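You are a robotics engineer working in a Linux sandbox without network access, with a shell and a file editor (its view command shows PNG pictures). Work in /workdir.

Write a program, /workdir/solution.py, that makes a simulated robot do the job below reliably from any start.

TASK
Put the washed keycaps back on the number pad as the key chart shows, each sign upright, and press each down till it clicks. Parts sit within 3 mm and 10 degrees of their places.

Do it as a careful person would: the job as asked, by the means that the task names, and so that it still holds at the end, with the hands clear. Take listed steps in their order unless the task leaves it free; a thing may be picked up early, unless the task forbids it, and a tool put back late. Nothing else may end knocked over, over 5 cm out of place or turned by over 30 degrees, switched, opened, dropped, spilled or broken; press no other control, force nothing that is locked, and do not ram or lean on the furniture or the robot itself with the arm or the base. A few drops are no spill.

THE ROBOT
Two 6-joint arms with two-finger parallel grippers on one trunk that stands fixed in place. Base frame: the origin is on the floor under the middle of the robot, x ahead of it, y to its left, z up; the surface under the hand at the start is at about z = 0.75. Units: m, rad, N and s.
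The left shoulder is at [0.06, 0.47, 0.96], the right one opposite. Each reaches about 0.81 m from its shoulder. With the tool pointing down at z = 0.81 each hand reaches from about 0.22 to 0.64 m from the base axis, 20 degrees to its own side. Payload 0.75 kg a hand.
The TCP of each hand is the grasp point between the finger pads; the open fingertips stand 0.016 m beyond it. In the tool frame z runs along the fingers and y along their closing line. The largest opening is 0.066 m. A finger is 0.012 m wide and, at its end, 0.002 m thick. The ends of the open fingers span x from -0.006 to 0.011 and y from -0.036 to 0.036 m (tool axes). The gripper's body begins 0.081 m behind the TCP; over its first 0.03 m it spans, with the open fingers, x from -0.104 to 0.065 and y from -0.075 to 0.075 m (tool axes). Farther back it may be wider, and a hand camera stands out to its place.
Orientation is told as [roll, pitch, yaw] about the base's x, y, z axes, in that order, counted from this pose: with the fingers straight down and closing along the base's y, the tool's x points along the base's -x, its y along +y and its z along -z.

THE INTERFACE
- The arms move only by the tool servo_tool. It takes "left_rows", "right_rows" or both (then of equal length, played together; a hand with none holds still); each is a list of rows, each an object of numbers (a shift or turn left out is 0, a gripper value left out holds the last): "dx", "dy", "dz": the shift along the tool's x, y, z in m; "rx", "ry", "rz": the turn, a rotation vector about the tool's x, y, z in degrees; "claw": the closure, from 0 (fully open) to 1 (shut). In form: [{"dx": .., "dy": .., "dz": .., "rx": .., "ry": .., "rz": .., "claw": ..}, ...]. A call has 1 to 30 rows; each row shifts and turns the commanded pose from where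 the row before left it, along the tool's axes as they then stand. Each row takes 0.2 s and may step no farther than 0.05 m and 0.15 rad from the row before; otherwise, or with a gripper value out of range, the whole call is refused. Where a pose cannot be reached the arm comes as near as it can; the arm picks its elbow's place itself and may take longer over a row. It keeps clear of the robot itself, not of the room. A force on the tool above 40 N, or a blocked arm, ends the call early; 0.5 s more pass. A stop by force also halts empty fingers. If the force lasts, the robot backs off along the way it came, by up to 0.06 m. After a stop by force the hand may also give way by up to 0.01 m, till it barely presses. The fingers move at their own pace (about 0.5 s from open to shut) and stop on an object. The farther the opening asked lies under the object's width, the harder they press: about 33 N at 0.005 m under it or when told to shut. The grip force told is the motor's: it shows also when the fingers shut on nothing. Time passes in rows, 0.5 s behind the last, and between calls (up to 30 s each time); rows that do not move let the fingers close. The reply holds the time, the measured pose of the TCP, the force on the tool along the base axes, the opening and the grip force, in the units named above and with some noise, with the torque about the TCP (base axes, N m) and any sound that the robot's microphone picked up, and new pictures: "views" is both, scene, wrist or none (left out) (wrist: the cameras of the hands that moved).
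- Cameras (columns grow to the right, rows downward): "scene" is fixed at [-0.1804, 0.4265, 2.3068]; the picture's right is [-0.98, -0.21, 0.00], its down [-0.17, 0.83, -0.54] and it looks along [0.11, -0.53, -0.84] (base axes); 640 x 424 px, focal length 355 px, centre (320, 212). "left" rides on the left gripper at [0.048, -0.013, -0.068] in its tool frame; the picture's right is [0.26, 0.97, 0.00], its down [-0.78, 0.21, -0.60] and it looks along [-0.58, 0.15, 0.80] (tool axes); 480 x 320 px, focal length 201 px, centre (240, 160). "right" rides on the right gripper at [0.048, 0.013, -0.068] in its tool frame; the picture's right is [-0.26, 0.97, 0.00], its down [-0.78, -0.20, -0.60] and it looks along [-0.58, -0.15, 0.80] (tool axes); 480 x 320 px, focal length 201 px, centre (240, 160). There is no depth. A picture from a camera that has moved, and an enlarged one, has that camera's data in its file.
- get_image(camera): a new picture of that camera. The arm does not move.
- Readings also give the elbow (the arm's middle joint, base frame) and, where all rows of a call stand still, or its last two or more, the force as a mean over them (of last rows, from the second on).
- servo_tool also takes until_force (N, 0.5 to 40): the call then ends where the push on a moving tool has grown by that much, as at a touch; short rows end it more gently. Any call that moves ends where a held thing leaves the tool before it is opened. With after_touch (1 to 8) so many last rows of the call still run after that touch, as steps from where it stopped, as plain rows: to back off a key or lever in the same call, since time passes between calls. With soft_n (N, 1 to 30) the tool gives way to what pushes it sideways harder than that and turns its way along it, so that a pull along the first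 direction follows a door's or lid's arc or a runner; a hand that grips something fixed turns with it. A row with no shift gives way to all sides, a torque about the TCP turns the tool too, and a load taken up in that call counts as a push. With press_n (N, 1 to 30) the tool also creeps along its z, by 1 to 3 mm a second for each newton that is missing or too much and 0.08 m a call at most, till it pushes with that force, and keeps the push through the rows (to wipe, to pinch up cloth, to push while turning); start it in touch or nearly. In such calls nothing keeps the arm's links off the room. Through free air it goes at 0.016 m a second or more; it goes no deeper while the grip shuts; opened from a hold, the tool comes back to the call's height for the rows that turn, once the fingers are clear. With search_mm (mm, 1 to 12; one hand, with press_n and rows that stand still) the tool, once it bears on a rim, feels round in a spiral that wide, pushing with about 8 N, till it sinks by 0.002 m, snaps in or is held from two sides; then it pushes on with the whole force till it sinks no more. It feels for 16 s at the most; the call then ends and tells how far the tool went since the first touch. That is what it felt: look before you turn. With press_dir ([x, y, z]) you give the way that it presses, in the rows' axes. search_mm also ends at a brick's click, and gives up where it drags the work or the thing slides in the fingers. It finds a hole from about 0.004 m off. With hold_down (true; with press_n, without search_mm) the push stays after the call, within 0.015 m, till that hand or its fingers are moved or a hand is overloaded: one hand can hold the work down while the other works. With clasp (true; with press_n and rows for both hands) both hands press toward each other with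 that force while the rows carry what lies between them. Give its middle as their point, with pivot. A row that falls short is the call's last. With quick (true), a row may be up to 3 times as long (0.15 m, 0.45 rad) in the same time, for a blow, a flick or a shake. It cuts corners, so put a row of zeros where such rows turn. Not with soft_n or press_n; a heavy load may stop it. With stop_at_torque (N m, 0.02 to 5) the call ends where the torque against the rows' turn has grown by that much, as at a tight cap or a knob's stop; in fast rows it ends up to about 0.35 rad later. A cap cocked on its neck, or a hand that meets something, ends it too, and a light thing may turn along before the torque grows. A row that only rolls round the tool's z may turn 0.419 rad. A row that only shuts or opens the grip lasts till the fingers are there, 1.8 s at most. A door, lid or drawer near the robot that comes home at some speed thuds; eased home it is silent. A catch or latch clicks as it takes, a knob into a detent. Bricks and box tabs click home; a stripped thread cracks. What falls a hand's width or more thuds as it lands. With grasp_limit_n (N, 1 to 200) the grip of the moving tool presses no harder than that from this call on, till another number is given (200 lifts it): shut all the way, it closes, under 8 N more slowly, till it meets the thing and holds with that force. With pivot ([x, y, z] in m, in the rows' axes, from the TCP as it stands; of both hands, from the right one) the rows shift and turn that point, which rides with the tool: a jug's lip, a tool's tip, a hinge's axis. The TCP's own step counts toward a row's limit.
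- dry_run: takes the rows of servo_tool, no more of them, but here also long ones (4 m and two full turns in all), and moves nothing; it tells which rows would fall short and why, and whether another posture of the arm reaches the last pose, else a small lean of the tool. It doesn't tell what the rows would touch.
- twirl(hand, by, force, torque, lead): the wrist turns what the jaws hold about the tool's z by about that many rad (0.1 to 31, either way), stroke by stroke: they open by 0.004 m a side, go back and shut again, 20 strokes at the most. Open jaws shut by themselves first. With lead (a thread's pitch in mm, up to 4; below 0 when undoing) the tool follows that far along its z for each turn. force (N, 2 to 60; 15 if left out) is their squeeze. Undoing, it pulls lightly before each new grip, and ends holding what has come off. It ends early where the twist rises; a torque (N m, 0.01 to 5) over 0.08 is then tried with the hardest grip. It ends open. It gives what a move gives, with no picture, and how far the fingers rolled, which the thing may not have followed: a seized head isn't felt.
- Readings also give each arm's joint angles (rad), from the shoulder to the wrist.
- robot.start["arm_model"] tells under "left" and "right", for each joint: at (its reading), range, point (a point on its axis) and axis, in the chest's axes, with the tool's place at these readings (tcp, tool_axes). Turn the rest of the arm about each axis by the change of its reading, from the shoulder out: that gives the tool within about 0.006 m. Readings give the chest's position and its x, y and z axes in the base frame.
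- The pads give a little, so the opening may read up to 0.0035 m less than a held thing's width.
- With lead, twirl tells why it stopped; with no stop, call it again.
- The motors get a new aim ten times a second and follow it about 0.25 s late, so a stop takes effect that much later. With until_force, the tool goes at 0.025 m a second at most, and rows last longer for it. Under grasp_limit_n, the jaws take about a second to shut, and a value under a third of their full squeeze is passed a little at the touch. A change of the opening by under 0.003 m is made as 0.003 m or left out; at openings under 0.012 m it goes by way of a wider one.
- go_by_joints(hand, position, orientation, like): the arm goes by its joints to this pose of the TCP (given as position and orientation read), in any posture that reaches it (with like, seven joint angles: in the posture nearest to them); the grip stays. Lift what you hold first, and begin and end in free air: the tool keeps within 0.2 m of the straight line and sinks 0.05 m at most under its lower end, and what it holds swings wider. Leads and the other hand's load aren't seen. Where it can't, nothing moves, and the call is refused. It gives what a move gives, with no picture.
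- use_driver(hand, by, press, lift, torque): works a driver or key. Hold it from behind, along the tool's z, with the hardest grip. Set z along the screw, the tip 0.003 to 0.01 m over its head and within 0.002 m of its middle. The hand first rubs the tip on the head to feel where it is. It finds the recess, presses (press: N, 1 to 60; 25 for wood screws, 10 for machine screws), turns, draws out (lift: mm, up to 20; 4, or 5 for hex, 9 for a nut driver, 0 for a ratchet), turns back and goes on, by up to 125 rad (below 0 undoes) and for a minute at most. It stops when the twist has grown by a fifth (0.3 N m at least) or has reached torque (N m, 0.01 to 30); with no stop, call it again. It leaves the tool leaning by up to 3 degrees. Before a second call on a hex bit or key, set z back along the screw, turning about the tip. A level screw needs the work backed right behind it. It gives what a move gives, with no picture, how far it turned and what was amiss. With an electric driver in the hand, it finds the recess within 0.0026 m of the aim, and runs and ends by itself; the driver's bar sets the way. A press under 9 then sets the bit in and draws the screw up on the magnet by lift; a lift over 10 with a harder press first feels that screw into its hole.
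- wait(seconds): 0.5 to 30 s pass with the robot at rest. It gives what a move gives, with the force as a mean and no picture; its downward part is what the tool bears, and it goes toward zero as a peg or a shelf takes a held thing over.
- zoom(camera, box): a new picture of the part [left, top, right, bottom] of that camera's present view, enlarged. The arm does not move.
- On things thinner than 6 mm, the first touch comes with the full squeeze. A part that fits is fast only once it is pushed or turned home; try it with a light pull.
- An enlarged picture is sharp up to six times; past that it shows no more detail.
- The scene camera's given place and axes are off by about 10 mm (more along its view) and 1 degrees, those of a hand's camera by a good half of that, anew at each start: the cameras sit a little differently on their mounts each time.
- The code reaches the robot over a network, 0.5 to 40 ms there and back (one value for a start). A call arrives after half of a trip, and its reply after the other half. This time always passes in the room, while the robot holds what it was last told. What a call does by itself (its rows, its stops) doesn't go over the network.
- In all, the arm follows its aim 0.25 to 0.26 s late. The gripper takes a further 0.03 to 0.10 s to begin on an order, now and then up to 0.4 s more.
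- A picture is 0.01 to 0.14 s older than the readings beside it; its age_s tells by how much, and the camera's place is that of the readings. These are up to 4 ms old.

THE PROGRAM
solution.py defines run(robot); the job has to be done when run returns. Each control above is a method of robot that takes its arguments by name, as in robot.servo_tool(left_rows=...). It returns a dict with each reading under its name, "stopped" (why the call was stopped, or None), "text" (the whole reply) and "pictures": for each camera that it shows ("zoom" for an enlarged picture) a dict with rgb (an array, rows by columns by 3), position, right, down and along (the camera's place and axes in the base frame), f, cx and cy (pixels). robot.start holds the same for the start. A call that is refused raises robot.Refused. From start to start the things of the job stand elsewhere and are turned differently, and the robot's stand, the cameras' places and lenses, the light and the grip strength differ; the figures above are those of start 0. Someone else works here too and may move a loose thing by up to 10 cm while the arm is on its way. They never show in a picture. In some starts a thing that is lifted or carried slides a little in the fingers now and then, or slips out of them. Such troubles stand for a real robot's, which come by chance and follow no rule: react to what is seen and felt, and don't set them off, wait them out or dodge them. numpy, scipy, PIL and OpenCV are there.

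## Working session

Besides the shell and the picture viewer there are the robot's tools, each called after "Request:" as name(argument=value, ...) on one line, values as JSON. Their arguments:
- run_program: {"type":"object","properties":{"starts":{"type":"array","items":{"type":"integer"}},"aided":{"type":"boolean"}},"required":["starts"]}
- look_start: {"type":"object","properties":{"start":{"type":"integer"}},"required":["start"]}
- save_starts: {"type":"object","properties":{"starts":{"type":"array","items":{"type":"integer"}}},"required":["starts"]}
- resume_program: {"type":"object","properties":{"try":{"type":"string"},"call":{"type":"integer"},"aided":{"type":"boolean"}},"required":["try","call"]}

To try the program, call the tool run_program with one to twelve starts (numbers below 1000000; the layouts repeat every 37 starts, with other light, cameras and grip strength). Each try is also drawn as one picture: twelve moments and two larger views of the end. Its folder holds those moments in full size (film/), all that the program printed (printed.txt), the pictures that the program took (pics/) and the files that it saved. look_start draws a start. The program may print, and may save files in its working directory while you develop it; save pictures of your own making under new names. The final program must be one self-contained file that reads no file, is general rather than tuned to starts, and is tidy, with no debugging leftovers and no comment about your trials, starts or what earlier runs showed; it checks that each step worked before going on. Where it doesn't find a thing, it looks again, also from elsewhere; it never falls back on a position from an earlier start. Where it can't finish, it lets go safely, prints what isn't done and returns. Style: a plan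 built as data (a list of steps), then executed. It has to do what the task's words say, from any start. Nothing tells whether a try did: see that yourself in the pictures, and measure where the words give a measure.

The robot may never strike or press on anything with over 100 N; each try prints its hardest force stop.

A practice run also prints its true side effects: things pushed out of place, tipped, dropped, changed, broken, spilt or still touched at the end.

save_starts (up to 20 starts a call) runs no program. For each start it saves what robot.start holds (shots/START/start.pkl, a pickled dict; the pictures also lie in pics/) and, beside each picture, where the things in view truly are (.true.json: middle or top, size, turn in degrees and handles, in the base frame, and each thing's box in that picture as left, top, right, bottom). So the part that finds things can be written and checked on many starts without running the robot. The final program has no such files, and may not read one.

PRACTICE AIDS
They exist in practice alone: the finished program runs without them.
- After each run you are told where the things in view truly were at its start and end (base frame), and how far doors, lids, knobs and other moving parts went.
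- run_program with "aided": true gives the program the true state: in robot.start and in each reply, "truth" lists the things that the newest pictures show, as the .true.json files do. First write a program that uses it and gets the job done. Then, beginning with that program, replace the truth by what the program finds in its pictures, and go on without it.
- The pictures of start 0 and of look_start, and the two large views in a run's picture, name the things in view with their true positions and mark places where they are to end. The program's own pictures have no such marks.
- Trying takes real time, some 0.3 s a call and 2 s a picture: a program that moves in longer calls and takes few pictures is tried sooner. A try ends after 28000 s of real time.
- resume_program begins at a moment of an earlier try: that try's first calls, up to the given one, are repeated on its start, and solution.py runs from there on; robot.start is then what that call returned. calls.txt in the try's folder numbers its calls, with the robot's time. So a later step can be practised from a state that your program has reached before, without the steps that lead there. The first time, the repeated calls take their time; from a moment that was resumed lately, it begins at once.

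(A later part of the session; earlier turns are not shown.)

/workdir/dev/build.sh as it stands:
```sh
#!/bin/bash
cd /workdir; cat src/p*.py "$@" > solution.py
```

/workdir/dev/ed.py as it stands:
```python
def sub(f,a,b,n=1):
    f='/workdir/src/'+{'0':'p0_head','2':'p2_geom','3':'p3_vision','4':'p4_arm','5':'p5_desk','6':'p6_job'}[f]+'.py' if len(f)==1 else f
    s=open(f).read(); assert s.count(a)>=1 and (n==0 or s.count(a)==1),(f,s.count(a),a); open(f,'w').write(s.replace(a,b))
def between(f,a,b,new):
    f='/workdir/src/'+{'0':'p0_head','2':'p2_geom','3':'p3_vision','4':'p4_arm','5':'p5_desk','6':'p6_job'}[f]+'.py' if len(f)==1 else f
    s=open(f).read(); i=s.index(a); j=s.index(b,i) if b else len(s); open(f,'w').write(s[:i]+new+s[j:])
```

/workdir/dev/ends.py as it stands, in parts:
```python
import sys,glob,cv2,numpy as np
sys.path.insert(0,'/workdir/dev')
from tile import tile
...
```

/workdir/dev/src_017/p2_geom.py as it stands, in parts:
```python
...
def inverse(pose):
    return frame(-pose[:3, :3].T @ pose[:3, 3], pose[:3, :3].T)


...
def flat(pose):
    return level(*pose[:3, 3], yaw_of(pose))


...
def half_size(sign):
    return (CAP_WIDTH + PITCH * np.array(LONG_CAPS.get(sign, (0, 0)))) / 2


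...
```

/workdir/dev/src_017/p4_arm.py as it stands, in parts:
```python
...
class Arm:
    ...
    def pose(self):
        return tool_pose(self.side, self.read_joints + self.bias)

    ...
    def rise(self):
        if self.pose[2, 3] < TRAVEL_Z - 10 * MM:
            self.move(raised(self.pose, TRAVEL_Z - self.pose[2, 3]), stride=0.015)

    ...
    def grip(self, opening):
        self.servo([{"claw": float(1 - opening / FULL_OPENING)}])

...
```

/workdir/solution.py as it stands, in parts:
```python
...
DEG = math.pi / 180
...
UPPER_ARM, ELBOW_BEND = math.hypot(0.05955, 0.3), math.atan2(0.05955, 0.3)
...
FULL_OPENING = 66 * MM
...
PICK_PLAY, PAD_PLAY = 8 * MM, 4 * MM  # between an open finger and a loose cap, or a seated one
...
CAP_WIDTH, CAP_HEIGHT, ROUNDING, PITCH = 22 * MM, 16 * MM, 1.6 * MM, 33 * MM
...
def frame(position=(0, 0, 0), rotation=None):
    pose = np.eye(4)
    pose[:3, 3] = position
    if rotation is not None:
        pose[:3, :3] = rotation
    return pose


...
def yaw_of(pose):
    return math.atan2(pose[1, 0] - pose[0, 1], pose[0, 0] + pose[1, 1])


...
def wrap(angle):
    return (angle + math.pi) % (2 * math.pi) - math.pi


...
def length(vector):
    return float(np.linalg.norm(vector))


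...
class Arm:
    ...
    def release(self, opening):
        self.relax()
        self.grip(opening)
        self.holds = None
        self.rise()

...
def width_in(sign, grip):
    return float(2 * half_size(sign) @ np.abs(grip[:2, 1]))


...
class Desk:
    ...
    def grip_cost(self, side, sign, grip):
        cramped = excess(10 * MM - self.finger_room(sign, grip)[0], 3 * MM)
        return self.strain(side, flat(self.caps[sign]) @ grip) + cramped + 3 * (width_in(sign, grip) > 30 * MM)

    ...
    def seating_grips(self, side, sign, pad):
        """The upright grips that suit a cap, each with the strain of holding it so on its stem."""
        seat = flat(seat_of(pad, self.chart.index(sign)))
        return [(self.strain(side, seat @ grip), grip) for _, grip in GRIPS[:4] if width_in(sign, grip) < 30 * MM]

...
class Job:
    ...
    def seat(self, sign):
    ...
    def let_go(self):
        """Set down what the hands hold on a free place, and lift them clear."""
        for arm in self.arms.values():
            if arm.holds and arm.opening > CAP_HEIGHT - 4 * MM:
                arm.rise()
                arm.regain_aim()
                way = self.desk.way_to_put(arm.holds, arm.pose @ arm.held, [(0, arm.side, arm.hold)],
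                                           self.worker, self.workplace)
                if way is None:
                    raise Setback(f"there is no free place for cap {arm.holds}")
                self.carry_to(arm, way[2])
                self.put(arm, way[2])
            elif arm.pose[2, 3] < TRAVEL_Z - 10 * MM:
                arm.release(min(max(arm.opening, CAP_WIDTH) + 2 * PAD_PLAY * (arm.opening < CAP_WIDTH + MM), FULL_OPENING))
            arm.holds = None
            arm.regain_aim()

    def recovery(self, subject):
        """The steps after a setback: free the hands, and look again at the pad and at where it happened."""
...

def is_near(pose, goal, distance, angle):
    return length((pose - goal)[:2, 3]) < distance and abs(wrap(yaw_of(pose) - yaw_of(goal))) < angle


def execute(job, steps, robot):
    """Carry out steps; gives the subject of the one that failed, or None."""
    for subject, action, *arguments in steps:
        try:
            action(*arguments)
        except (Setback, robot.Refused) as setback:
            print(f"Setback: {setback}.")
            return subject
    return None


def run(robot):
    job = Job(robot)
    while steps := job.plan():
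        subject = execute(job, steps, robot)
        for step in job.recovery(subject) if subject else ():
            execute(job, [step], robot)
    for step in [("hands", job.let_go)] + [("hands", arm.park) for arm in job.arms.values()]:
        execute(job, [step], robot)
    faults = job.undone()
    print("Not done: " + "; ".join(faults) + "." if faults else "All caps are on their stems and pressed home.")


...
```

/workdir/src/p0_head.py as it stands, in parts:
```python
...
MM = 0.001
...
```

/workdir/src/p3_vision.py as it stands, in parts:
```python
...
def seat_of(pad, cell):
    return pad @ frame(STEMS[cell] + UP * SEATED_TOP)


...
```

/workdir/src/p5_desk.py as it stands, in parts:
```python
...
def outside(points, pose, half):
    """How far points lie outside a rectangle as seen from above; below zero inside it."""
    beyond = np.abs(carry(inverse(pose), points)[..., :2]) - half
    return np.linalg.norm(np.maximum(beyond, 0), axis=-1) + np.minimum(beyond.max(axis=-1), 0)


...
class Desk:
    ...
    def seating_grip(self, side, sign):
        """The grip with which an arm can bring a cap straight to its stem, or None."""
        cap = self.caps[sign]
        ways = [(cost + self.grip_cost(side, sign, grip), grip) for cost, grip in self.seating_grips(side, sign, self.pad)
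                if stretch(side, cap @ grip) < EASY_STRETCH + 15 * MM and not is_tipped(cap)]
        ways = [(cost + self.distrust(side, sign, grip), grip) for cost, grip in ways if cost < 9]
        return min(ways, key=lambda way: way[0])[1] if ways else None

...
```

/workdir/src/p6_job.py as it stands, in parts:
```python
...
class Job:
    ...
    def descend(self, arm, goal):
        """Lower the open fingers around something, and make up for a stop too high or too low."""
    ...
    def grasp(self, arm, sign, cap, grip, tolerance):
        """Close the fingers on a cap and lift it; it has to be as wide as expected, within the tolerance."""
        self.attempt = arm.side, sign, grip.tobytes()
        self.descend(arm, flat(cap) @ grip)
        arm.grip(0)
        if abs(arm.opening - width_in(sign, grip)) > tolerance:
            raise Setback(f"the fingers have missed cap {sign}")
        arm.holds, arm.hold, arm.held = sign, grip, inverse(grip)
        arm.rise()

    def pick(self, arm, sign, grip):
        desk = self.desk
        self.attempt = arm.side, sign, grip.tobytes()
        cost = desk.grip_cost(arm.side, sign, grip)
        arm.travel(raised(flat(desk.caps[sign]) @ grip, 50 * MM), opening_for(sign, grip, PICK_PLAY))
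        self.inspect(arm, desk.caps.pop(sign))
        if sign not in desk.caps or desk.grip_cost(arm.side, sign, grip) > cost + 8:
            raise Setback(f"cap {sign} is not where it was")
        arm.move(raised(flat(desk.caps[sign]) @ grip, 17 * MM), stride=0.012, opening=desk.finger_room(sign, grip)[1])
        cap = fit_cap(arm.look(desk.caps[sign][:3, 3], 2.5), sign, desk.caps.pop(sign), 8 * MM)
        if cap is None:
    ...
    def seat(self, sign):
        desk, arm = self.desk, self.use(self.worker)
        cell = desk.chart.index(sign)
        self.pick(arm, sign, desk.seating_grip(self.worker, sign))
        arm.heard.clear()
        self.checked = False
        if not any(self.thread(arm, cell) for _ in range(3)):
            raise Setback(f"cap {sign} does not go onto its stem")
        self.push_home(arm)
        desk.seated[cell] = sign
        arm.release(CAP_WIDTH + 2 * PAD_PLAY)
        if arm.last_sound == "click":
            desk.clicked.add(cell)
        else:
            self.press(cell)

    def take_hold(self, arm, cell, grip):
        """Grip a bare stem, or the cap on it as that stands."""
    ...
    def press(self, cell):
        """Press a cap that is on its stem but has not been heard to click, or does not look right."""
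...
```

```bash
cd /workdir; cat src/p2_geom.py src/p3_vision.py
```

```text
# ---------------------------------------------------------------- geometry

def frame(position=(0, 0, 0), rotation=None):
    pose = np.eye(4)
    pose[:3, 3] = position
    if rotation is not None:
        pose[:3, :3] = rotation
    return pose


def turn(vector):
    return Rotation.from_rotvec(np.array(vector, float)).as_matrix()


def turn_of(rotation):
    return Rotation.from_matrix(rotation).as_rotvec()


def about_y(angle):
    c, s = math.cos(angle), math.sin(angle)
    return np.array([[c, 0, s], [0, 1, 0], [-s, 0, c]])


def about_z(angle):
    c, s = math.cos(angle), math.sin(angle)
    return np.array([[c, -s, 0], [s, c, 0], [0, 0, 1]])


def nudge(step):
    return frame(step[:3], turn(step[3:]))


def step_of(pose):
    return np.concatenate([pose[:3, 3], turn_of(pose[:3, :3])])


def inverse(pose):
    return frame(-pose[:3, :3].T @ pose[:3, 3], pose[:3, :3].T)


def carry(pose, points):
    """Points of a pose's frame in the outer frame; a stack of poses gives a stack of such points."""
    moved = np.asarray(points) @ np.swapaxes(pose[..., :3, :3], -1, -2)
    return moved + (pose[:3, 3] if pose.ndim == 2 else pose[:, None, :3, 3])


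def level(x, y, z, yaw):
    return frame((x, y, z), about_z(yaw))


def yaw_of(pose):
    return math.atan2(pose[1, 0] - pose[0, 1], pose[0, 0] + pose[1, 1])


def flat(pose):
    return level(*pose[:3, 3], yaw_of(pose))


def is_tipped(pose):
    return abs(pose[2, 2]) < math.cos(9 * DEG)


def wrap(angle):
    return (angle + math.pi) % (2 * math.pi) - math.pi


def raised(pose, height):
    return frame(UP * height) @ pose


def length(vector):
    return float(np.linalg.norm(vector))


def tool_pose(side, joints):
    """The TCP's pose at these joint angles (waist and rolls counted as on the right arm)."""
    waist = about_z(joints[0])
    forearm = waist @ about_y(joints[1] + joints[2])
    tool = forearm @ about_z(joints[3]) @ about_y(joints[4]) @ about_z(joints[5])
    elbow = SHOULDER[side] + (waist @ about_y(joints[1] + ELBOW_BEND))[:, 2] * UPPER_ARM
    return frame(elbow + forearm[:, 2] * FOREARM + tool[:, 2] * HAND, tool)


def wrist_of(side, pose):
    """The wrist as seen from the shoulder with the TCP at this pose, or at each pose of a stack."""
    return pose[..., :3, 3] - HAND * pose[..., :3, 2] - SHOULDER[side]


def stretch(side, pose):
    return np.linalg.norm(wrist_of(side, pose), axis=-1)


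def joints_for(side, pose):
    """The elbow-up joint angles for a pose of the TCP; the arm points at a pose that is out of reach."""
    x, y, z = wrist_of(side, pose).T
    span = np.clip(stretch(side, pose), 0.05, UPPER_ARM + FOREARM - 1e-6)
    waist, slope = np.arctan2(y, x), np.arctan2(np.hypot(x, y), z)
    upper = slope - np.arccos((UPPER_ARM ** 2 + span ** 2 - FOREARM ** 2) / (2 * UPPER_ARM * span))
    lower = slope + np.arccos((FOREARM ** 2 + span ** 2 - UPPER_ARM ** 2) / (2 * FOREARM * span))
    hand = Rotation.from_euler("yz", np.transpose([lower, waist])).inv().as_matrix() @ pose[..., :3, :3]
    return np.array([waist, upper - ELBOW_BEND, lower - upper + ELBOW_BEND, np.arctan2(hand[..., 1, 2], hand[..., 0, 2]),
                     np.arccos(np.clip(hand[..., 2, 2], -1, 1)), np.arctan2(hand[..., 2, 1], -hand[..., 2, 0])])


def half_size(sign):
    return (CAP_WIDTH + PITCH * np.array(LONG_CAPS.get(sign, (0, 0)))) / 2


def box_corners(half, low, high):
    return np.array([[a * half[0], b * half[1], z] for z in (low, high)
                     for a, b in ((-1, -1), (1, -1), (1, 1), (-1, 1))])


# ---------------------------------------------------------------- pictures

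class Picture:
    """A picture with its camera's pose in the base frame."""

    def __init__(self, data, pose):
        self.rgb = np.asarray(data["rgb"], np.float32)
        self.grey = self.rgb.mean(axis=2)
        self.size = np.array(self.grey.shape[::-1])
        self.focal = data["f"]
        self.centre = np.array([data["cx"], data["cy"]]) - 0.5
        self.lens = np.array([[self.focal, 0, self.centre[0]], [0, self.focal, self.centre[1]], [0, 0, 1]])
        self.pose = pose

    def project(self, points):
        local = carry(inverse(self.pose), points)
        return local[..., :2] / np.maximum(local[..., 2:], 1e-3) * self.focal + self.centre

    def shows(self, points, margin=0):
        pixels = self.project(points)
        return np.all((pixels >= margin) & (pixels <= self.size - 1 - margin), axis=-1)

    def rays(self, pixels):
        slopes = (np.asarray(pixels, float) - self.centre) / self.focal
        return np.concatenate([slopes, np.ones_like(slopes[..., :1])], axis=-1) @ self.pose[:3, :3].T

    def at_height(self, pixels, z):
        rays = self.rays(pixels)
        return self.pose[:3, 3] + rays * (z - self.pose[2, 3]) / np.minimum(rays[..., 2:], -1e-3)

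    def pixel_size(self, point):
        return max(float((point - self.pose[:3, 3]) @ self.pose[:3, 2]), 1e-3) / self.focal

    def area_of(self, corners):
        return cv2.contourArea(cv2.convexHull(self.project(corners).astype(np.float32)))

    def hidden_by(self, caps):
        """One where the picture shows any of these caps (pose, sign), else zero."""
        mask = np.zeros_like(self.grey)
        for pose, sign in caps:
            pixels = self.project(carry(pose, box_corners(half_size(sign) + MM, -CAP_HEIGHT, MM)))
            cv2.fillConvexPoly(mask, cv2.convexHull(np.clip(pixels, -1e4, 1e4).round().astype(np.int32)), 1)
        return mask

    def flatten(self, pose, half, step, image=None):
        """The square of the pose's xy plane around its origin as seen from straight above; rows follow y."""
        count = round(half / step)
        local = inverse(self.pose) @ pose @ frame((-count * step, -count * step, 0))
        warp = self.lens @ (local[:3, [0, 1, 3]] * (step, step, 1))
        return cv2.warpPerspective(self.grey if image is None else image, warp, (2 * count + 1,) * 2,
                                   flags=cv2.INTER_LINEAR | cv2.WARP_INVERSE_MAP)

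    def white(self):
        return cv2.GaussianBlur(self.rgb.min(axis=2), (0, 0), 0.7)

    def colours(self):
        """How orange and how blue each pixel is, beyond the colour cast of the grey things."""
        red, green, blue = cv2.split(cv2.GaussianBlur(self.rgb, (0, 0), 0.6))
        warm, cold = (red - green) / (red + green + 20), (blue - red) / (blue + red + 20)
        plain = (np.abs(warm) < 0.12) & (cold < 0.1) & (green > 35) & (red < 245)
        if plain.sum() < 300:
            return warm, cold
        return warm - np.median(warm[plain]), cold - np.median(cold[plain])

    def blue(self):
        """Where the picture shows the board."""
        cold = self.colours[1]
        if np.sum(cold > 0.13) < 500:
            return cold > 0.13
        tone, level_of_grey = np.median(cold[cold > 0.13]), np.median(self.grey[cold > 0.13])
        return (cold > max(0.1, 0.55 * tone)) & (self.grey > 0.6 * level_of_grey)


def blobs(mask):
    """The pieces of a mask: their labels, and for each its label, box, area and middle."""
    count, labels, stats, middles = cv2.connectedComponentsWithStats(mask.astype(np.uint8))
    return labels, [(i, stats[i, :4], stats[i, 4], middles[i]) for i in range(1, count)]


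def evenly_lit(patch, step):
    """A flattened picture of print as a share of its paper's brightness, which takes shadows out."""
    size = round(5.5 * MM / step) | 1
    return patch / (cv2.morphologyEx(patch, cv2.MORPH_CLOSE, np.ones((size, size), np.uint8)) + 4)


def correlation(a, b):
    a, b = a - a.mean(), b - b.mean()
    return float((a * b).sum() / max(math.sqrt((a * a).sum() * (b * b).sum()), 1e-9))


def fingertip_shift(picture, opening):
    """How far the open fingertips lie off their drawn place, in a picture posed in the tool's frame; or None."""
    step, count = 0.25 * MM, 140
    corners = np.array([[4.8 * MM, hand * opening / 2, FINGERTIP] for hand in (-1, 1)])
    seen = []
    for corner, hand in zip(corners, (-1, 1)):
        patch = np.log(picture.flatten(frame(corner), count * step, step, picture.rgb[..., 2] + 1) + 15)
        along_y, along_x = np.gradient(cv2.GaussianBlur(patch, (0, 0), 1.6), step / MM)
        outline = np.array([(-2.8, 7.5), (0, 0), (-9.6, 0), (-15.7, 3.5)]) * (1, hand) * MM / step
        score = 1
        for a, b in zip(outline, outline[1:]):
            normal = hand * np.array([a[1] - b[1], b[0] - a[0]]) / length(b - a)
            rise = along_x * normal[0] + along_y * normal[1] - np.abs(along_x * normal[1] - along_y * normal[0])
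            line = np.zeros((129, 129), np.float32)
            cv2.line(line, *(tuple(int(round(64 + value)) for value in end) for end in (a, b)), 1)
            score = score * cv2.filter2D(np.maximum(rise, 0) ** 0.3, -1, line / line.sum())
        row, column = np.unravel_index(np.argmax(score[50:-50, 50:-50]), (2 * count - 99,) * 2)
        seen.append(corner + np.array([column + 50 - count, row + 50 - count, 0]) * step)
    pixels = picture.project(seen)
    fit = least_squares(lambda shift: (picture.project(corners + shift) - pixels).ravel(), np.zeros(3), x_scale=MM)
    return fit.x if np.abs(fit.fun).max() < 0.015 * picture.focal and length(fit.x) < 32 * MM else None


# ---------------------------------------------------------------- signs

FACE = 9.6 * MM
UNDERLINE = "-71.9,-85 71.9,-85 71.9,-73.8 -71.9,-73.8"


@functools.lru_cache(maxsize=None)
def fine_face(sign):
    outlines = [np.array([corner.split(",") for corner in outline.split()], float)
                for outline in SIGNS[sign].split("|") + [UNDERLINE]]
    face = np.ones((1001, 1001), np.uint8)
    cv2.fillPoly(face, [np.round(outline * 4 + 500).astype(np.int32) for outline in outlines], 0)
    return cv2.GaussianBlur(face.astype(np.float32), (0, 0), 2)[::4, ::4]


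@functools.lru_cache(maxsize=1024)
def face_of(sign, step, blur):
    """The top of a cap as `Picture.flatten` gives it; step and blur are in tenths of a millimetre."""
    count = round(FACE / (step * MM / 10))
    picks = 125 + step * np.arange(-count, count + 1)
    return evenly_lit(200 * cv2.GaussianBlur(fine_face(sign), (0, 0), blur)[np.ix_(picks, picks)] + 20, step * MM / 10)


def camera_blur(picture, pose):
    return int(np.clip(round(0.7 * picture.pixel_size(pose[:3, 3]) / (MM / 10)), 1, 12))


def fit_sign(picture, sign, guess, tilt_slack=2 * DEG, blurs=(4, 2, 1)):
    """Refine a cap's pose till its sign lies on the picture; gives the pose and the likeness (up to 1)."""
    step = 0.2 * MM
    face = face_of(sign, 2, camera_blur(picture, guess))
    ticks = (np.arange(len(face)) - len(face) // 2) * step
    x, y = (grid[::2, ::2].ravel() for grid in np.meshgrid(ticks, ticks))
    firmness = np.diag(1 / np.array([0.03, 0.03, 0.03, tilt_slack, tilt_slack, 1]) ** 2)
    pose = guess
    for blur in blurs:
        wanted = cv2.GaussianBlur(face, (0, 0), blur)[::2, ::2].ravel()
        weights = np.ones_like(wanted)
        for _ in range(6):
            patch = cv2.GaussianBlur(evenly_lit(picture.flatten(pose, FACE, step), step), (0, 0), blur)
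            along_y, along_x = (slope[::2, ::2].ravel() for slope in np.gradient(patch, step))
            seen = patch[::2, ::2].ravel()
            for _ in range(2):
                contrast, ink = np.polyfit(wanted, seen, 1, w=np.sqrt(weights))
                if contrast < 0.1:
                    return guess, 0.0
                errors = (seen - ink) / contrast - wanted
                weights = 1 / (1 + (errors / 0.2) ** 2) ** 2
            eye = inverse(pose) @ picture.pose[:, 3]
            along_z = (along_x * (x - eye[0]) + along_y * (y - eye[1])) / eye[2]
            slopes = np.column_stack([along_x, along_y, along_z, along_z * y, -along_z * x,
                                      along_y * x - along_x * y]) / contrast
            drift = step_of(inverse(guess) @ pose)
            weighted = slopes.T * weights * 4
            change = -np.linalg.solve(weighted @ slopes + firmness, weighted @ errors + firmness @ drift)
            pose = pose @ nudge(change)
            if length(change[:3]) < 0.02 * MM and length(change[3:]) < 0.1 * DEG:
                break
    return pose, correlation(evenly_lit(picture.flatten(pose, FACE, step), step), face)


def fit_outline(picture, sign, guess, tilt_slack=2 * DEG):
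    """Refine a cap's pose till its outline lies on the picture, with its sign kept where the guess shows it.

    Gives the pose and the share of the outline that was found.
    """
    corners = box_corners(half_size(sign) - ROUNDING, ROUNDING - CAP_HEIGHT, -ROUNDING)
    across = np.linalg.svd([guess[:3, 3] - picture.pose[:3, 3]])[2][1:]
    firmness = np.diag(1 / np.array([0.01, 0.01, 0.01, tilt_slack, tilt_slack, 5 * DEG]) ** 2)
    firmness[:3, :3] += guess[:3, :3].T @ across.T @ across @ guess[:3, :3] / (0.15 * MM) ** 2
    pixel = picture.pixel_size(guess[:3, 3])
    pose, weights = guess, np.zeros(1)
    for reach in (1.5 * MM + pixel, 0.6 * MM + pixel, 0.4 * MM + pixel):
        eye = (inverse(pose) @ picture.pose[:, 3])[:3]
        order = cv2.convexHull(picture.project(carry(pose, corners)).astype(np.float32), returnPoints=False)
        hull, points, normals = corners[order.ravel()], [], []
        for a, b in zip(hull, np.roll(hull, -1, axis=0)):
            normal = np.cross(b - a, a - eye)
            normal *= np.sign(normal @ (a - corners.mean(axis=0))) / length(normal)
            points += list(np.linspace(a, b, round(length(b - a) / (1.5 * MM))) + ROUNDING * normal)
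            normals += [normal] * (len(points) - len(normals))
        points, normals, ticks = np.array(points), np.array(normals), np.linspace(-reach, reach, 31)
        lines = carry(pose, points[:, None] + ticks[:, None] * normals[:, None])
        profiles = cv2.remap(picture.white, picture.project(lines).astype(np.float32), None, cv2.INTER_LINEAR)
        drops = np.maximum(profiles[:, :-1] - profiles[:, 1:], 0) ** 3
        offsets = drops @ (ticks[:-1] + ticks[1:]) / 2 / (drops.sum(axis=1) + 1e-9)
        clear = picture.shows(lines).all(axis=1) & (profiles[:, :8].max(axis=1) > 1.3 * profiles[:, -8:].min(axis=1))
        slopes = np.column_stack([normals, np.cross(points, normals)])
        drift, change = step_of(inverse(guess) @ pose), np.zeros(6)
        for spread in (1.0, 0.5, 0.25, 0.2):
            weights = clear / (1 + ((offsets - slopes @ change) / (spread * MM + pixel / 2)) ** 2) ** 2
            weighted = slopes.T * weights / (0.2 * MM + pixel) ** 2
            change = np.linalg.solve(weighted @ slopes + firmness, weighted @ offsets - firmness @ drift)
        pose = pose @ nudge(change)
    return pose, float(np.mean(weights > 0.3))


def match_sign(picture, sign, guess, reach):
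    """Slide a sign over the picture within the guess's plane; gives the best pose and its likeness."""
    step = 0.4 * MM
    face = face_of(sign, 4, max(camera_blur(picture, guess), 2))
    scores = cv2.matchTemplate(evenly_lit(picture.flatten(guess, FACE + reach, step), step), face, cv2.TM_CCOEFF_NORMED)
    row, column = np.unravel_index(np.argmax(scores[1:-1, 1:-1]), np.array(scores.shape) - 2)
    shift = []
    for index, (a, b, c) in ((column, scores[row + 1, column:column + 3]), (row, scores[row:row + 3, column + 1])):
        between = np.clip((a - c) / min(2 * (a - 2 * b + c), -1e-6), -1, 1)
        shift.append((index + 1 + between - len(scores) // 2) * step)
    return guess @ frame((*shift, 0)), float(scores[row + 1, column + 1])


def fit_cap(picture, sign, guess, reach, tilt_slack=2 * DEG):
    """The pose of a cap with a known sign near the guess, or None."""
    pose, likeness = fit_sign(picture, sign, match_sign(picture, sign, guess, reach)[0], tilt_slack)
    if likeness < 0.78:
        return None
    closer, share = fit_outline(picture, sign, pose, tilt_slack)
    return closer if share > 0.4 else pose


def read_sign(picture, plane, reach, ignored=(), least=0.88, tilt_slack=2 * DEG):
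    """The sign and the pose of a cap whose top lies in the plane, near its origin; or None."""
    step = 0.8 * MM
    soft = cv2.GaussianBlur(picture.grey, (0, 0), max(0.6 * MM / picture.pixel_size(plane[:3, 3]), 0.3))
    trials = []
    for yaw in np.arange(0, 360, 8) * DEG:
        turned = plane @ level(0, 0, 0, yaw)
        patch = evenly_lit(picture.flatten(turned, FACE + reach, step, soft), step)
        for sign in SIGNS:
            scores = cv2.matchTemplate(patch, face_of(sign, 8, 7), cv2.TM_CCOEFF_NORMED)
            _, score, _, place = cv2.minMaxLoc(scores)
            trials.append((score, sign, turned, (np.array(place) - len(scores) // 2) * step))
    starts = {}
    for score, sign, turned, shift in sorted(trials, key=lambda trial: -trial[0]):
        if len(starts) < 5 and score > 0.45:
            starts.setdefault(sign, turned @ frame((*shift, 0)))
    fits = [(*fit_sign(picture, sign, start, tilt_slack), sign) for sign, start in starts.items()]
    for pose, score, sign in sorted(fits, key=lambda fit: -fit[1]):
        rivals = [other for place, other, name in fits if name != sign and length((place - pose)[:3, 3]) < 10 * MM]
        if score >= least and sign not in ignored and 1 - max(rivals, default=0) >= 1.4 * (1 - score):
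            return sign, pose
    return None


def read_cap(picture, point, reach, ignored=()):
    """Read a cap near a point in a close view, also one that has tipped over an edge."""
    for lean in [np.zeros(3)] + [about_z(way * DEG)[0] * 24 * DEG for way in range(0, 360, 60)]:
        reading = read_sign(picture, frame(point, turn(lean)), reach, ignored, tilt_slack=6 * DEG)
        if reading and reading[1][2, 2] > math.cos(40 * DEG):
            return reading[0], settled(fit_outline(picture, *reading, 6 * DEG)[0])
    return None


def settled(cap):
    return cap if is_tipped(cap) else flat(cap)


def match_block(picture, point, names, floors, known):
    """Match drawings of fallen caps to a plan view around a point, leaving out the known caps (pose, sign).

    Gives the best one's likeness (up to 1), name and pose, and whether it lies on its side.
    """
    plan = picture.flatten(frame(point), 75 * MM, MM, picture.white)
    plan = np.clip(plan / (np.percentile(plan[50:-50, 50:-50], 96) + 1), 0.3, 1)
    plan[picture.flatten(frame(point), 75 * MM, MM, picture.hidden_by(known)) > 0.5] = 0.45
    matches = []
    for name, floor, on_side, yaw in itertools.product(names, floors, (False, True), np.arange(0, 180, 7.5) * DEG):
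        thick, tall = (CAP_HEIGHT, CAP_WIDTH) if on_side else (CAP_WIDTH, CAP_HEIGHT)
        top = level(*picture.at_height(picture.project(point), floor + tall / 2)[:2], floor + tall, yaw)
        half, drawing = np.array([thick / 2, half_size(name)[1]]) - 0.8 * MM, np.zeros((101, 101), np.float32)
        parts = [(half, tall, 0.45), (half, 0, 1)] + [((3 * MM, 3 * MM), 0, 0.4)] * (not on_side)
        for size, depth, shade in parts:
            corners = picture.at_height(picture.project(carry(top, box_corners(size, -depth, 0))), point[2])
            outline = np.round(8 * ((corners - point)[:, :2] / MM + 50)).astype(np.int32)
            cv2.fillConvexPoly(drawing, cv2.convexHull(outline), shade, shift=3)
        window = cv2.dilate(np.sign(drawing), np.ones((9, 9), np.uint8))
        drawing = (drawing - drawing.sum() / window.sum()) * window
        product, total, squares = (cv2.matchTemplate(image, kernel, cv2.TM_CCORR)
                                   for image, kernel in ((plan, drawing), (plan, window), (plan ** 2, window)))
        scores = product / np.sqrt(squares - total ** 2 / window.sum() + 0.005 * window.sum()) / length(drawing)
        _, score, _, place = cv2.minMaxLoc(scores)
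        matches.append((score, name, frame((*(np.array(place) - len(scores) // 2) * MM, 0)) @ top, on_side))
    return max(matches, key=lambda match: match[0])


def find_fallen(picture, guess, names, floors, known):
    """The name and the pose of a cap near the guess that lies on its side or on its sign; or None."""
    likeness, name, top, on_side = match_block(picture, guess[:3, 3], names, floors, known)
    if likeness < 0.62:
        return None
    tops = [top @ level(0, 0, 0, yaw * DEG) for yaw in range(0, 360, 180 if on_side or name in LONG_CAPS else 90)]
    if not on_side:
        return name, max(tops, key=lambda top: top[:3, 0] @ guess[:3, 0])
    far, near = sorted(tops, key=lambda top: top[:3, 0] @ (picture.pose - top)[:3, 3])
    face = picture.flatten(near @ frame((CAP_HEIGHT / 2, 0, -CAP_WIDTH / 2), about_y(90 * DEG)), 15 * MM, 0.3 * MM)
    return name, near if np.mean(evenly_lit(face, 0.3 * MM)[18:-18, 18:-18] < 0.55) > 0.03 else far


# ---------------------------------------------------------------- the pad

def stem_marks(picture):
    """The middles of the orange patches that are as large as a whole stem."""
    marks = []
    for _, box, area, middle in blobs((picture.colours[0] > 0.12) & (picture.grey > 12))[1]:
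        if area >= 5 and min(box[:2]) > 0 and np.all(box[:2] + box[2:] < picture.size):
            stem = picture.at_height(middle, PAD_Z) + box_corners((2.8 * MM,) * 2, -3.2 * MM, 3.6 * MM)
            if 0.6 < area / max(picture.area_of(stem), 1e-6) < 1.7:
                marks.append(middle)
    return np.array(marks).reshape(-1, 2)


def solve_pose(picture, points, pixels, guess, tilt_slack, shift_slack):
    """The pose near the guess that puts the points on the pixels."""
    slack = np.array([shift_slack] * 3 + [tilt_slack] * 2 + [shift_slack / (3 * PITCH)])

    def errors(step):
        return np.concatenate([(picture.project(carry(guess @ nudge(step), points)) - pixels).ravel(),
                               0.3 * step / slack])

    step = least_squares(errors, np.zeros(6), x_scale=[MM] * 3 + [DEG] * 3, loss="soft_l1", f_scale=0.5).x
    return guess @ nudge(step)


def seat_of(pad, cell):
    return pad @ frame(STEMS[cell] + UP * SEATED_TOP)


def fit_pad(picture, guess, seated, tilt_slack=2 * DEG, shift_slack=20 * MM):
    """Refine the pad's pose from its bare stems and the signs of its seated caps (cell: sign).

    Gives the pose and the cells that bear it out.
    """
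    marks = stem_marks(picture)
    bare = [cell for cell in range(len(CELLS)) if cell not in seated]
    pad = guess
    for reach in (13 * MM, 4 * MM, 2 * MM):
        found = {}
        for cell, sign in seated.items():
            if picture.shows(carry(seat_of(pad, cell), box_corners((FACE, FACE), 0, 0))).all():
                pose, score = match_sign(picture, sign, seat_of(pad, cell), reach)
                if score > 0.8:
                    found[cell] = picture.project(pose[:3, 3])
        for cell in bare if len(marks) else ():
            stem = carry(pad, STEMS[cell])
            gaps = np.linalg.norm(picture.at_height(marks, stem[2]) - stem, axis=1)
            if gaps.min() < reach:
                found[cell] = marks[gaps.argmin()]
        if not found:
            return guess, set()
        cells, pixels = list(found), np.array(list(found.values()))
        points = STEMS[cells] + np.outer([cell in seated for cell in cells], UP * SEATED_TOP)
        pad = solve_pose(picture, points, pixels, guess, tilt_slack, shift_slack)
        gaps = np.linalg.norm(picture.project(carry(pad, points)) - pixels, axis=1)
    return pad, {cell for cell, gap in zip(cells, gaps) if gap < 1.5}


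def find_bare_pad(picture):
    """The pad's pose from the pattern of its stems alone, or None."""
    spots = picture.at_height(stem_marks(picture), PAD_Z)[:, :2] @ (1, 1j)
    stems = STEMS[:, :2] @ (1, 1j)
    pairs = [(a, b) for a, b in itertools.permutations(stems, 2) if abs(abs(a - b) - 2 * PITCH) < MM]
    best, most = None, 0
    for p, q in itertools.combinations(spots, 2):
        for a, b in pairs if abs(abs(p - q) - 2 * PITCH) < 10 * MM else ():
            spin = (q - p) / (b - a)
            gaps = np.abs((p + (stems - a) * spin)[:, None] - spots).min(axis=1)
            score = np.clip(1 - (gaps / (11 * MM)) ** 2, 0, 1).sum()
            if score > most:
                origin = p - a * spin
                best, most = level(origin.real, origin.imag, PAD_Z, np.angle(spin)), score
    if best is None:
        return None
    pad, cells = fit_pad(picture, best, {}, 5 * DEG)
    return pad if len(cells) >= 14 else None


# ---------------------------------------------------------------- the board and the chart

def board_points(picture):
    """Points of the blue board."""
    blue = cv2.erode(picture.blue.astype(np.uint8), np.ones((5, 5), np.uint8))
    rows, columns = np.nonzero(blue[::3, ::3])
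    points = picture.at_height(np.column_stack([columns, rows]) * 3, BOARD_Z)
    return points[np.linalg.norm(points - picture.pose[:3, 3], axis=1) < 0.42]


def lone_patches(grey, usable):
    """How much each place of a plan view stands out as a patch of a cap's size on an otherwise plain ground."""
    weights = cv2.erode(usable.astype(np.float32), np.ones((7, 7), np.uint8))
    share, mean, square = (cv2.GaussianBlur(weights * grey ** power, (0, 0), 6) + 1e-6 for power in range(3))
    unrest = np.sqrt(np.maximum(square * share / mean ** 2 - 1, 0)) * (share > 0.4)
    ring = cv2.circle(np.zeros((71, 71), np.uint8), (35, 35), 35, 1)
    return unrest - cv2.dilate(unrest, ring)


def cap_marks(picture, middle, board, known=()):
    """Where around a point an unknown cap may lie: white patches on the board, strokes or lone patches beside it."""
    blue, eye = picture.blue, picture.pose[:3, 3]
    ground = np.median(picture.grey[blue]) if blue.sum() > 500 else np.median(picture.grey)
    rest = cv2.GaussianBlur(picture.grey, (0, 0), 0.6) * ~blue * (1 - picture.hidden_by(known))
    plan = picture.flatten(frame(middle), 0.25, MM, rest)
    board = eye[:2] + (board - eye[:2]) * (eye[2] - middle[2]) / (eye[2] - BOARD_Z)
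    paper = cv2.morphologyEx(plan, cv2.MORPH_CLOSE, cv2.getStructuringElement(cv2.MORPH_ELLIPSE, (9, 9)))
    white = cv2.morphologyEx((paper > 1.2 * ground).astype(np.float32), cv2.MORPH_OPEN, np.ones((5, 5), np.uint8))
    inside = cv2.fillConvexPoly(np.zeros_like(plan), np.round((board - middle[:2]) / MM + 250).astype(np.int32), 1)
    beside = cv2.dilate(inside, np.ones((201, 201), np.uint8)) - cv2.erode(inside, np.ones((15, 15), np.uint8))
    ink = white * beside * np.maximum((paper - plan) / (paper + 10) - 0.08, 0)
    places = []
    for cue, least in ((white * cv2.erode(inside, np.ones((9, 9), np.uint8)), 0.2), (ink, 0.018),
                       (beside * lone_patches(plan, paper > 0.8 * ground), 0.02)):
        cue = cv2.GaussianBlur(cue, (0, 0), 7)
        rows, columns = np.nonzero((cue > least) & (cue == cv2.dilate(cue, np.ones((33, 33), np.uint8))))
        places += [middle + np.array([column - 250, row - 250, 0]) * MM for row, column in zip(rows, columns)]
    return places


def chart_cells(picture):
    """The outlines of the largest group of bright cells that lie side by side in a dark frame."""
    grey = cv2.GaussianBlur(picture.grey, (0, 0), 0.7)
    bright = grey > 0.62 * cv2.blur(cv2.dilate(grey, np.ones((21, 21), np.uint8)), (21, 21))
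    cells = [outline for outline in cv2.findContours(bright.astype(np.uint8), cv2.RETR_LIST, cv2.CHAIN_APPROX_SIMPLE)[0]
             if max(150, 0.7 * np.prod(cv2.minAreaRect(outline)[1])) < -cv2.contourArea(outline, True) < 12000]
    rims = np.zeros(grey.shape, np.uint8)
    for cell in cells:
        cv2.drawContours(rims, [cell], 0, 1, round(0.3 * math.sqrt(cv2.contourArea(cell))))
    labels = blobs(rims)[0]
    groups = [labels[cell[0, 0, 1], cell[0, 0, 0]] for cell in cells]
    return [cell for cell, group in zip(cells, groups) if group == max(groups, key=groups.count)]


def read_chart(picture):
    """The sign of each cell and the pose of the chart's face, or None."""
    cells = chart_cells(picture)
    if len(cells) < len(CELLS):
        return None
    middles = np.array([[sums["m10"] / sums["m00"], sums["m01"] / sums["m00"]] for sums in map(cv2.moments, cells)])
    hull = cv2.convexHull(np.vstack(cells))
    corners = cv2.approxPolyDP(hull, 0.04 * cv2.arcLength(hull, True), True).reshape(-1, 2).astype(np.float32)
    grid = np.float32([[-0.45, -0.45], [3.45, -0.45], [3.45, 4.45], [-0.45, 4.45]])
    for first in range(4 if len(corners) == 4 else 0):
        warp = cv2.getPerspectiveTransform(np.roll(corners, first, axis=0), grid)
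        gaps = np.linalg.norm(np.array(CELLS)[:, None] - cv2.perspectiveTransform(middles[None], warp), axis=2)
        if gaps.min(axis=1).max() < 0.25:
            break
    else:
        return None
    _, spin, shift = cv2.solvePnP(STEMS, middles[gaps.argmin(axis=1)], picture.lens, None)

    def place(point, scale):
        return picture.pose @ frame((turn(spin.ravel()) @ point + shift.ravel()) * scale, turn(spin.ravel()))

    signs = list(SIGNS)
    scores = np.array([[match_sign(picture, sign, place(stem, 1 / CHART_SIGN_SCALE), 2 * MM)[1] for sign in signs]
                       for stem in STEMS])
    chosen = scores.argmax(axis=1)
    if len(set(chosen)) < len(CELLS) or scores.max(axis=1).min() < 0.8:
        return None
    return [signs[index] for index in chosen], place(np.zeros(3), CHART_PITCH / PITCH)
```

```bash
cd /workdir
python3 - <<'E'
import sys; sys.path.insert(0,'/workdir/dev')
from ed import *
sub('6','''        self.attempt = arm.side, sign, grip.tobytes()
        self.descend(arm, flat(cap) @ grip)
''','''        self.attempt = arm.side, sign, grip.tobytes()
        arm.heard.clear()
        self.descend(arm, flat(cap) @ grip)
''')
sub('6','''        arm.holds, arm.hold, arm.held = sign, grip, inverse(grip)
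        arm.rise()

''','''        arm.holds, arm.hold, arm.held = sign, grip, inverse(grip)
        arm.rise()
        self.heed_pop(arm)

    def heed_pop(self, arm):
        """After a pop, any of the seated caps below the hand may have come loose and has to be pressed again."""
        desk = self.desk
        if arm.last_sound == "pop":
            desk.clicked -= {cell for cell, sign in desk.seated.items()
                             if outside(arm.pose[:3, 3], seat_of(desk.pad, cell), half_size(sign)) < 35 * MM}
        arm.heard.clear()

''')
sub('6','''        self.pick(arm, sign, desk.seating_grip(self.worker, sign))
        arm.heard.clear()
''','''        self.pick(arm, sign, desk.seating_grip(self.worker, sign))
''')
sub('6','''        if arm.last_sound == "click":
            desk.clicked.add(cell)
        else:
            self.press(cell)
''','''        if arm.last_sound == "click":
            desk.clicked.add(cell)
        else:
            self.heed_pop(arm)
            self.press(cell)
''')
E
awk 'length>120{print FILENAME": "FNR": "length}' src/p*.py; python3 -m pyflakes --version; python3 -m pycodestyle --version; cut -c1-150 src/p1_signs.py | head -20
```

```text
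src/p2_geom.py: 102: 121
src/p5_desk.py: 159: 122
src/p5_desk.py: 177: 122
src/p5_desk.py: 239: 125
src/p6_job.py: 615: 123
# Outlines of the signs on a cap's top, as "x,y" corners in tenths of a millimetre from its middle;
# "|" parts one outline from the next.
SIGNS = {
    "0": "-2,60 2,60 6,56 8,50 7,-22 2,-28 -3,-28 -8,-24 -9,-12 -8,54 | -9,81 -26,73 -30,66 -34,55 -34,-24 "
         "-32,-33 -24,-43 -12,-50 6,-50 21,-44 31,-30 33,-10 33,50 30,64 24,73 9,81",
    "1": "1,84 -10,72 -22,67 -24,50 -20,48 -10,54 -6,52 -7,-50 18,-51 20,83",
    "2": "14,80 6,82 -10,81 -21,76 -29,66 -34,43 -33,33 -31,31 -8,30 -7,32 -6,53 -1,58 4,58 7,56 10,47 8,30 "
         "2,18 -20,-12 -30,-29 -32,-40 -32,-48 -30,-51 22,-52 34,-50 35,-31 34,-29 2,-29 0,-26 5,-15 28,16 "
         "35,38 36,50 31,66 24,75",
    "3": "-10,80 -23,75 -28,70 -34,57 -34,45 -32,44 -11,43 -5,58 2,58 5,56 8,50 7,41 1,34 -6,31 -7,13 -5,10 "
         "0,10 5,4 8,-8 7,-20 2,-29 -4,-30 -10,-21 -11,-3 -32,-3 -35,-5 -34,-28 -30,-38 -22,-47 -12,-51 6,-52 "
         "19,-46 26,-39 30,-30 32,-20 31,6 28,14 20,22 29,30 32,38 32,50 26,68 18,76 10,80",
    "4": "2,58 4,51 3,-7 1,-9 -13,-10 -15,-6 -1,55 | -10,82 -12,80 -37,-7 -38,-28 -30,-30 0,-28 3,-32 3,-50 "
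         "27,-51 28,-31 36,-27 35,-10 30,-8 28,-4 28,82 26,83",
    "5": "-30,82 -32,80 -32,14 -30,12 -11,13 -6,22 -3,24 2,24 6,16 6,-22 0,-29 -4,-28 -8,-25 -10,-4 -34,-3 "
         "-36,-24 -34,-34 -28,-44 -16,-50 -2,-52 14,-50 24,-42 30,-29 34,-1 32,23 26,34 18,42 7,44 -1,43 -7,40 "
         "-8,41 -9,56 -2,60 29,60 30,80 22,82",
    "6": "-2,9 4,8 8,1 8,-18 6,-26 2,-28 -2,-28 -6,-25 -8,-18 -8,4 | -2,81 -15,78 -28,68 -32,52 -34,-15 "
         "-30,-32 -22,-44 -10,-50 8,-50 21,-46 30,-35 34,-22 34,4 30,20 21,28 5,30 -5,24 -8,26 -8,53 -3,60 "
         "2,60 8,54 10,44 29,43 32,45 32,58 29,68 24,74 14,79",
python3.13: No module named pyflakes
python3.13: No module named pycodestyle
```

```bash
cd /workdir; python3 - <<'E'
import sys; sys.path.insert(0,'/workdir/dev')
from ed import *
sub('6','''                arm.release(min(max(arm.opening, CAP_WIDTH) + 2 * PAD_PLAY * (arm.opening < CAP_WIDTH + MM), FULL_OPENING))
''','''                arm.release(CAP_WIDTH + 2 * PAD_PLAY if arm.opening < CAP_WIDTH + MM else
                            min(arm.opening + 2 * PAD_PLAY * (arm.opening > 50 * MM), FULL_OPENING))
                self.heed_pop(arm)
''')
E
sed -n 98,104p src/p2_geom.py; sed -n '155,162p;170,178p;232,243p' src/p5_desk.py
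cat > dev/lint.py <<'E'
import ast,sys,collections,re
src=open('/workdir/solution.py').read(); t=ast.parse(src)
used=collections.Counter()
for n in ast.walk(t):
    if isinstance(n,ast.Name) and isinstance(n.ctx,ast.Load): used[n.id]+=1
    if isinstance(n,ast.Attribute) and isinstance(n.ctx,ast.Load): used[n.attr]+=1
for n in ast.walk(t):
    if isinstance(n,(ast.FunctionDef,ast.ClassDef)) and not used[n.name] and n.name not in('run','__init__'): print('unused def',n.name)
    if isinstance(n,ast.Attribute) and isinstance(n.ctx,ast.Store) and not used[n.attr]: print('unused attr',n.attr)
    if isinstance(n,ast.FunctionDef):
        st={x.id for x in ast.walk(n) if isinstance(x,ast.Name) and isinstance(x.ctx,ast.Store)}|{a.arg for a in n.args.args}
        ld={x.id for x in ast.walk(n) if isinstance(x,ast.Name) and isinstance(x.ctx,ast.Load)}
        for x in st-ld-{'_','self'}: print('unused local',n.name,x)
for n in t.body:
    if isinstance(n,ast.Assign):
        for x in ast.walk(n.targets[0]):
            if isinstance(x,ast.Name) and not used[x.id]: print('unused const',x.id)
    if isinstance(n,(ast.Import,ast.ImportFrom)):
        for a in n.names:
            if not used[a.asname or a.name]: print('unused import',a.name)
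import builtins
defined=set(dir(builtins))|{x.id for x in ast.walk(t) if isinstance(x,ast.Name) and isinstance(x.ctx,ast.Store)}|{a.arg for a in ast.walk(t) if isinstance(a,ast.arg)}|{n.name for n in ast.walk(t) if isinstance(n,(ast.FunctionDef,ast.ClassDef,ast.ExceptHandler))}|{a.asname or a.name for a in ast.walk(t) if isinstance(a,ast.alias)}
for n in ast.walk(t):
    if isinstance(n,ast.Name) and n.id not in defined: print('undefined',n.id,n.lineno)
for i,l in enumerate(src.split('\n'),1):
    if len(l)>120 or l!=l.rstrip(): print('line',i,len(l))
print(len(src.split('\n')),'lines')
E
dev/build.sh; python3 dev/lint.py
```

```text
    waist, slope = np.arctan2(y, x), np.arctan2(np.hypot(x, y), z)
    upper = slope - np.arccos((UPPER_ARM ** 2 + span ** 2 - FOREARM ** 2) / (2 * UPPER_ARM * span))
    lower = slope + np.arccos((FOREARM ** 2 + span ** 2 - UPPER_ARM ** 2) / (2 * FOREARM * span))
    hand = Rotation.from_euler("yz", np.transpose([lower, waist])).inv().as_matrix() @ pose[..., :3, :3]
    return np.array([waist, upper - ELBOW_BEND, lower - upper + ELBOW_BEND, np.arctan2(hand[..., 1, 2], hand[..., 0, 2]),
                     np.arccos(np.clip(hand[..., 2, 2], -1, 1)), np.arctan2(hand[..., 2, 1], -hand[..., 2, 0])])


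    def seating_grip(self, side, sign):
        """The grip with which an arm can bring a cap straight to its stem, or None."""
        cap = self.caps[sign]
        ways = [(cost + self.grip_cost(side, sign, grip), grip) for cost, grip in self.seating_grips(side, sign, self.pad)
                if stretch(side, cap @ grip) < EASY_STRETCH + 15 * MM and not is_tipped(cap)]
        ways = [(cost + self.distrust(side, sign, grip), grip) for cost, grip in ways if cost < 9]
        return min(ways, key=lambda way: way[0])[1] if ways else None
    def sits_right(self, picture, cell):
        """Whether a close picture shows the cell's own sign upright in its place."""
        sign, seat = self.seated[cell], seat_of(self.pad, cell)
        if not picture.shows(carry(seat, box_corners((FACE, FACE), 0, 0))).all():
            return False
        cap, likeness = fit_sign(picture, sign, match_sign(picture, sign, seat, 6 * MM)[0])
        place = picture.at_height(picture.project(cap[:3, 3]), seat[2, 3])
        return likeness > 0.8 and length(place - seat[:3, 3]) < 3 * MM and abs(wrap(yaw_of(cap) - yaw_of(seat))) < 6 * DEG

        beside, behind = np.abs(np.cross(levers, heading)[:, 2]), np.maximum(-levers @ heading, 0)
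        choices = []
        for side, (lean, grip) in itertools.product(SHOULDER, GRIPS[:24]):
            costs = sum(self.strain(side, np.array([flat(self.top_of(pad, cell)) for cell in range(len(CELLS))]) @ grip)
                        for pad in (self.pad, between(self.pad, goal, 0.5), goal))
            for cell, cost in enumerate(costs + 2 * lean):
                if cell in self.clicked:
                    cost += (beside[cell] + behind[cell] / 4) / (12 * MM) + 3 * (width_in(self.seated[cell], grip) > 30 * MM)
                else:
                    cost += (beside[cell] + 2 * behind[cell]) / (12 * MM) + 10 * bool(self.clicked)
                choices.append((cost, side, cell, grip))
        return min(choices, key=lambda choice: choice[0])
unused local execute job
line 204 121
line 1052 122
line 1070 122
line 1132 125
1829 lines
```

```bash
cd /workdir; python3 - <<'E'
import sys; sys.path.insert(0,'/workdir/dev')
from ed import *
sub('6','''                arm.release(CAP_WIDTH + 2 * PAD_PLAY if arm.opening < CAP_WIDTH + MM else
                            min(arm.opening + 2 * PAD_PLAY * (arm.opening > 50 * MM), FULL_OPENING))
''','''                arm.release(FULL_OPENING if arm.opening > 50 * MM else max(arm.opening, CAP_WIDTH + 2 * PAD_PLAY))
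''')
sub('2','''    return np.array([waist, upper - ELBOW_BEND, lower - upper + ELBOW_BEND, np.arctan2(hand[..., 1, 2], hand[..., 0, 2]),
                     np.arccos(np.clip(hand[..., 2, 2], -1, 1)), np.arctan2(hand[..., 2, 1], -hand[..., 2, 0])])
''','''    sway, roll = np.arctan2(hand[..., 1, 2], hand[..., 0, 2]), np.arctan2(hand[..., 2, 1], -hand[..., 2, 0])
    bend = np.arccos(np.clip(hand[..., 2, 2], -1, 1))
    return np.array([waist, upper - ELBOW_BEND, lower - upper + ELBOW_BEND, sway, bend, roll])
''')
sub('5','''        ways = [(cost + self.grip_cost(side, sign, grip), grip) for cost, grip in self.seating_grips(side, sign, self.pad)
''','''        ways = [(cost + self.grip_cost(side, sign, grip), grip)
                for cost, grip in self.seating_grips(side, sign, self.pad)
''')
sub('5','''        return likeness > 0.8 and length(place - seat[:3, 3]) < 3 * MM and abs(wrap(yaw_of(cap) - yaw_of(seat))) < 6 * DEG
''','''        return likeness > 0.8 and is_near(frame(place, cap[:3, :3]), seat, 3 * MM, 6 * DEG)
''')
sub('5','''                    cost += (beside[cell] + behind[cell] / 4) / (12 * MM) + 3 * (width_in(self.seated[cell], grip) > 30 * MM)
''','''                    lengthwise = width_in(self.seated[cell], grip) > 30 * MM
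                    cost += (beside[cell] + behind[cell] / 4) / (12 * MM) + 3 * lengthwise
''')
sub('6','''def is_near(pose, goal, distance, angle):
    return length((pose - goal)[:2, 3]) < distance and abs(wrap(yaw_of(pose) - yaw_of(goal))) < angle


''','')
sub('2','''def tool_pose(side, joints):''','''def is_near(pose, goal, distance, angle):
    return length((pose - goal)[:2, 3]) < distance and abs(wrap(yaw_of(pose) - yaw_of(goal))) < angle


def tool_pose(side, joints):''')
sub('6','def execute(job, steps, robot):','def execute(steps, robot):')
sub('6','subject = execute(job, steps, robot)','subject = execute(steps, robot)')
sub('6','''job.recovery(subject) if subject else ():
            execute(job, [step], robot)''','''job.recovery(subject) if subject else ():
            execute([step], robot)''')
sub('6','''job.arms.values()]:
        execute(job, [step], robot)''','''job.arms.values()]:
        execute([step], robot)''')
E
dev/build.sh; python3 dev/lint.py; grep -n "^# ---" solution.py; grep -n -B3 "^# ---" solution.py | head -60; tail -5 src/p1_signs.py | cut -c1-120
```

```text
1831 lines
104:# ---------------------------------------------------------------- geometry
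222:# ---------------------------------------------------------------- pictures
338:# ---------------------------------------------------------------- signs
535:# ---------------------------------------------------------------- the pad
613:# ---------------------------------------------------------------- the board and the chart
696:# ---------------------------------------------------------------- an arm
901:# ---------------------------------------------------------------- what lies where, and how to get at it
1165:# ---------------------------------------------------------------- the steps
101-}
102-
103-
104:# ---------------------------------------------------------------- geometry
--
219-                     for a, b in ((-1, -1), (1, -1), (1, 1), (-1, 1))])
220-
221-
222:# ---------------------------------------------------------------- pictures
--
335-    return fit.x if np.abs(fit.fun).max() < 0.015 * picture.focal and length(fit.x) < 32 * MM else None
336-
337-
338:# ---------------------------------------------------------------- signs
--
532-    return name, near if np.mean(evenly_lit(face, 0.3 * MM)[18:-18, 18:-18] < 0.55) > 0.03 else far
533-
534-
535:# ---------------------------------------------------------------- the pad
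--
610-    return pad if len(cells) >= 14 else None
611-
612-
613:# ---------------------------------------------------------------- the board and the chart
--
693-        return None
694-    return [signs[index] for index in chosen], place(np.zeros(3), CHART_PITCH / PITCH)
695-
696:# ---------------------------------------------------------------- an arm
--
898-    return level(values[0], values[1], PAD_Z, values[2])
899-
900-
901:# ---------------------------------------------------------------- what lies where, and how to get at it
--
1162-        return cost + self.handle(goal)[0], goal
1163-
1164-
1165:# ---------------------------------------------------------------- the steps
           "-24,66 -24,-35 -21,-38 -10,-38 -6,-36 -6,10 -4,12 -1,6 7,-37 24,-38 26,-36 26,66 24,68 8,66 8,22 "
           "6,20 2,32 -4,66 -6,68 | -73,68 -75,66 -76,-36 -74,-38 -35,-38 -34,-36 -34,-20 -52,-19 -56,-16 -56,6 "
           "-52,8 -38,8 -36,13 -36,26 -50,26 -56,28 -56,46 -53,50 -36,50 -34,52 -35,66 -38,68",
}
```

```bash
cd /workdir; sed -i '1i\\' src/p4_arm.py; python3 - <<'E'
import sys; sys.path.insert(0,'/workdir/dev')
from ed import *
sub('6','''    """Carry out steps; gives the subject of the one that failed, or None."""''','''    """Carry out steps; gives the subject of the one that failed, or None. A fit that breaks down is a failure too."""''')
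sub('6','except (Setback, robot.Refused) as setback:','except (Setback, robot.Refused, ValueError, cv2.error) as setback:')
E
dev/build.sh; python3 dev/lint.py; sed -n 692,700p solution.py; python3 -c "
import solution; print('ok')"; timeout 500 python3 dev/plantest.py 4 31 2>&1 | tail -5; cp solution.py dev/clean_020.py
```

```text
1832 lines
    if len(set(chosen)) < len(CELLS) or scores.max(axis=1).min() < 0.8:
        return None
    return [signs[index] for index in chosen], place(np.zeros(3), CHART_PITCH / PITCH)


# ---------------------------------------------------------------- an arm

class Setback(Exception):
    """A step did not work out."""
ok
4 n16 r 10/6 d=[ -9 -11] r=0.561 hr3/10 clear 1 fetch 9 tilt 18 0.529 back r8/25 15s
31 n17 l 6/11 d=[-10  12] r=0.534 hl9/0 clear 3 fetch 8 tilt 18 0.549 back l8/18 17s
```

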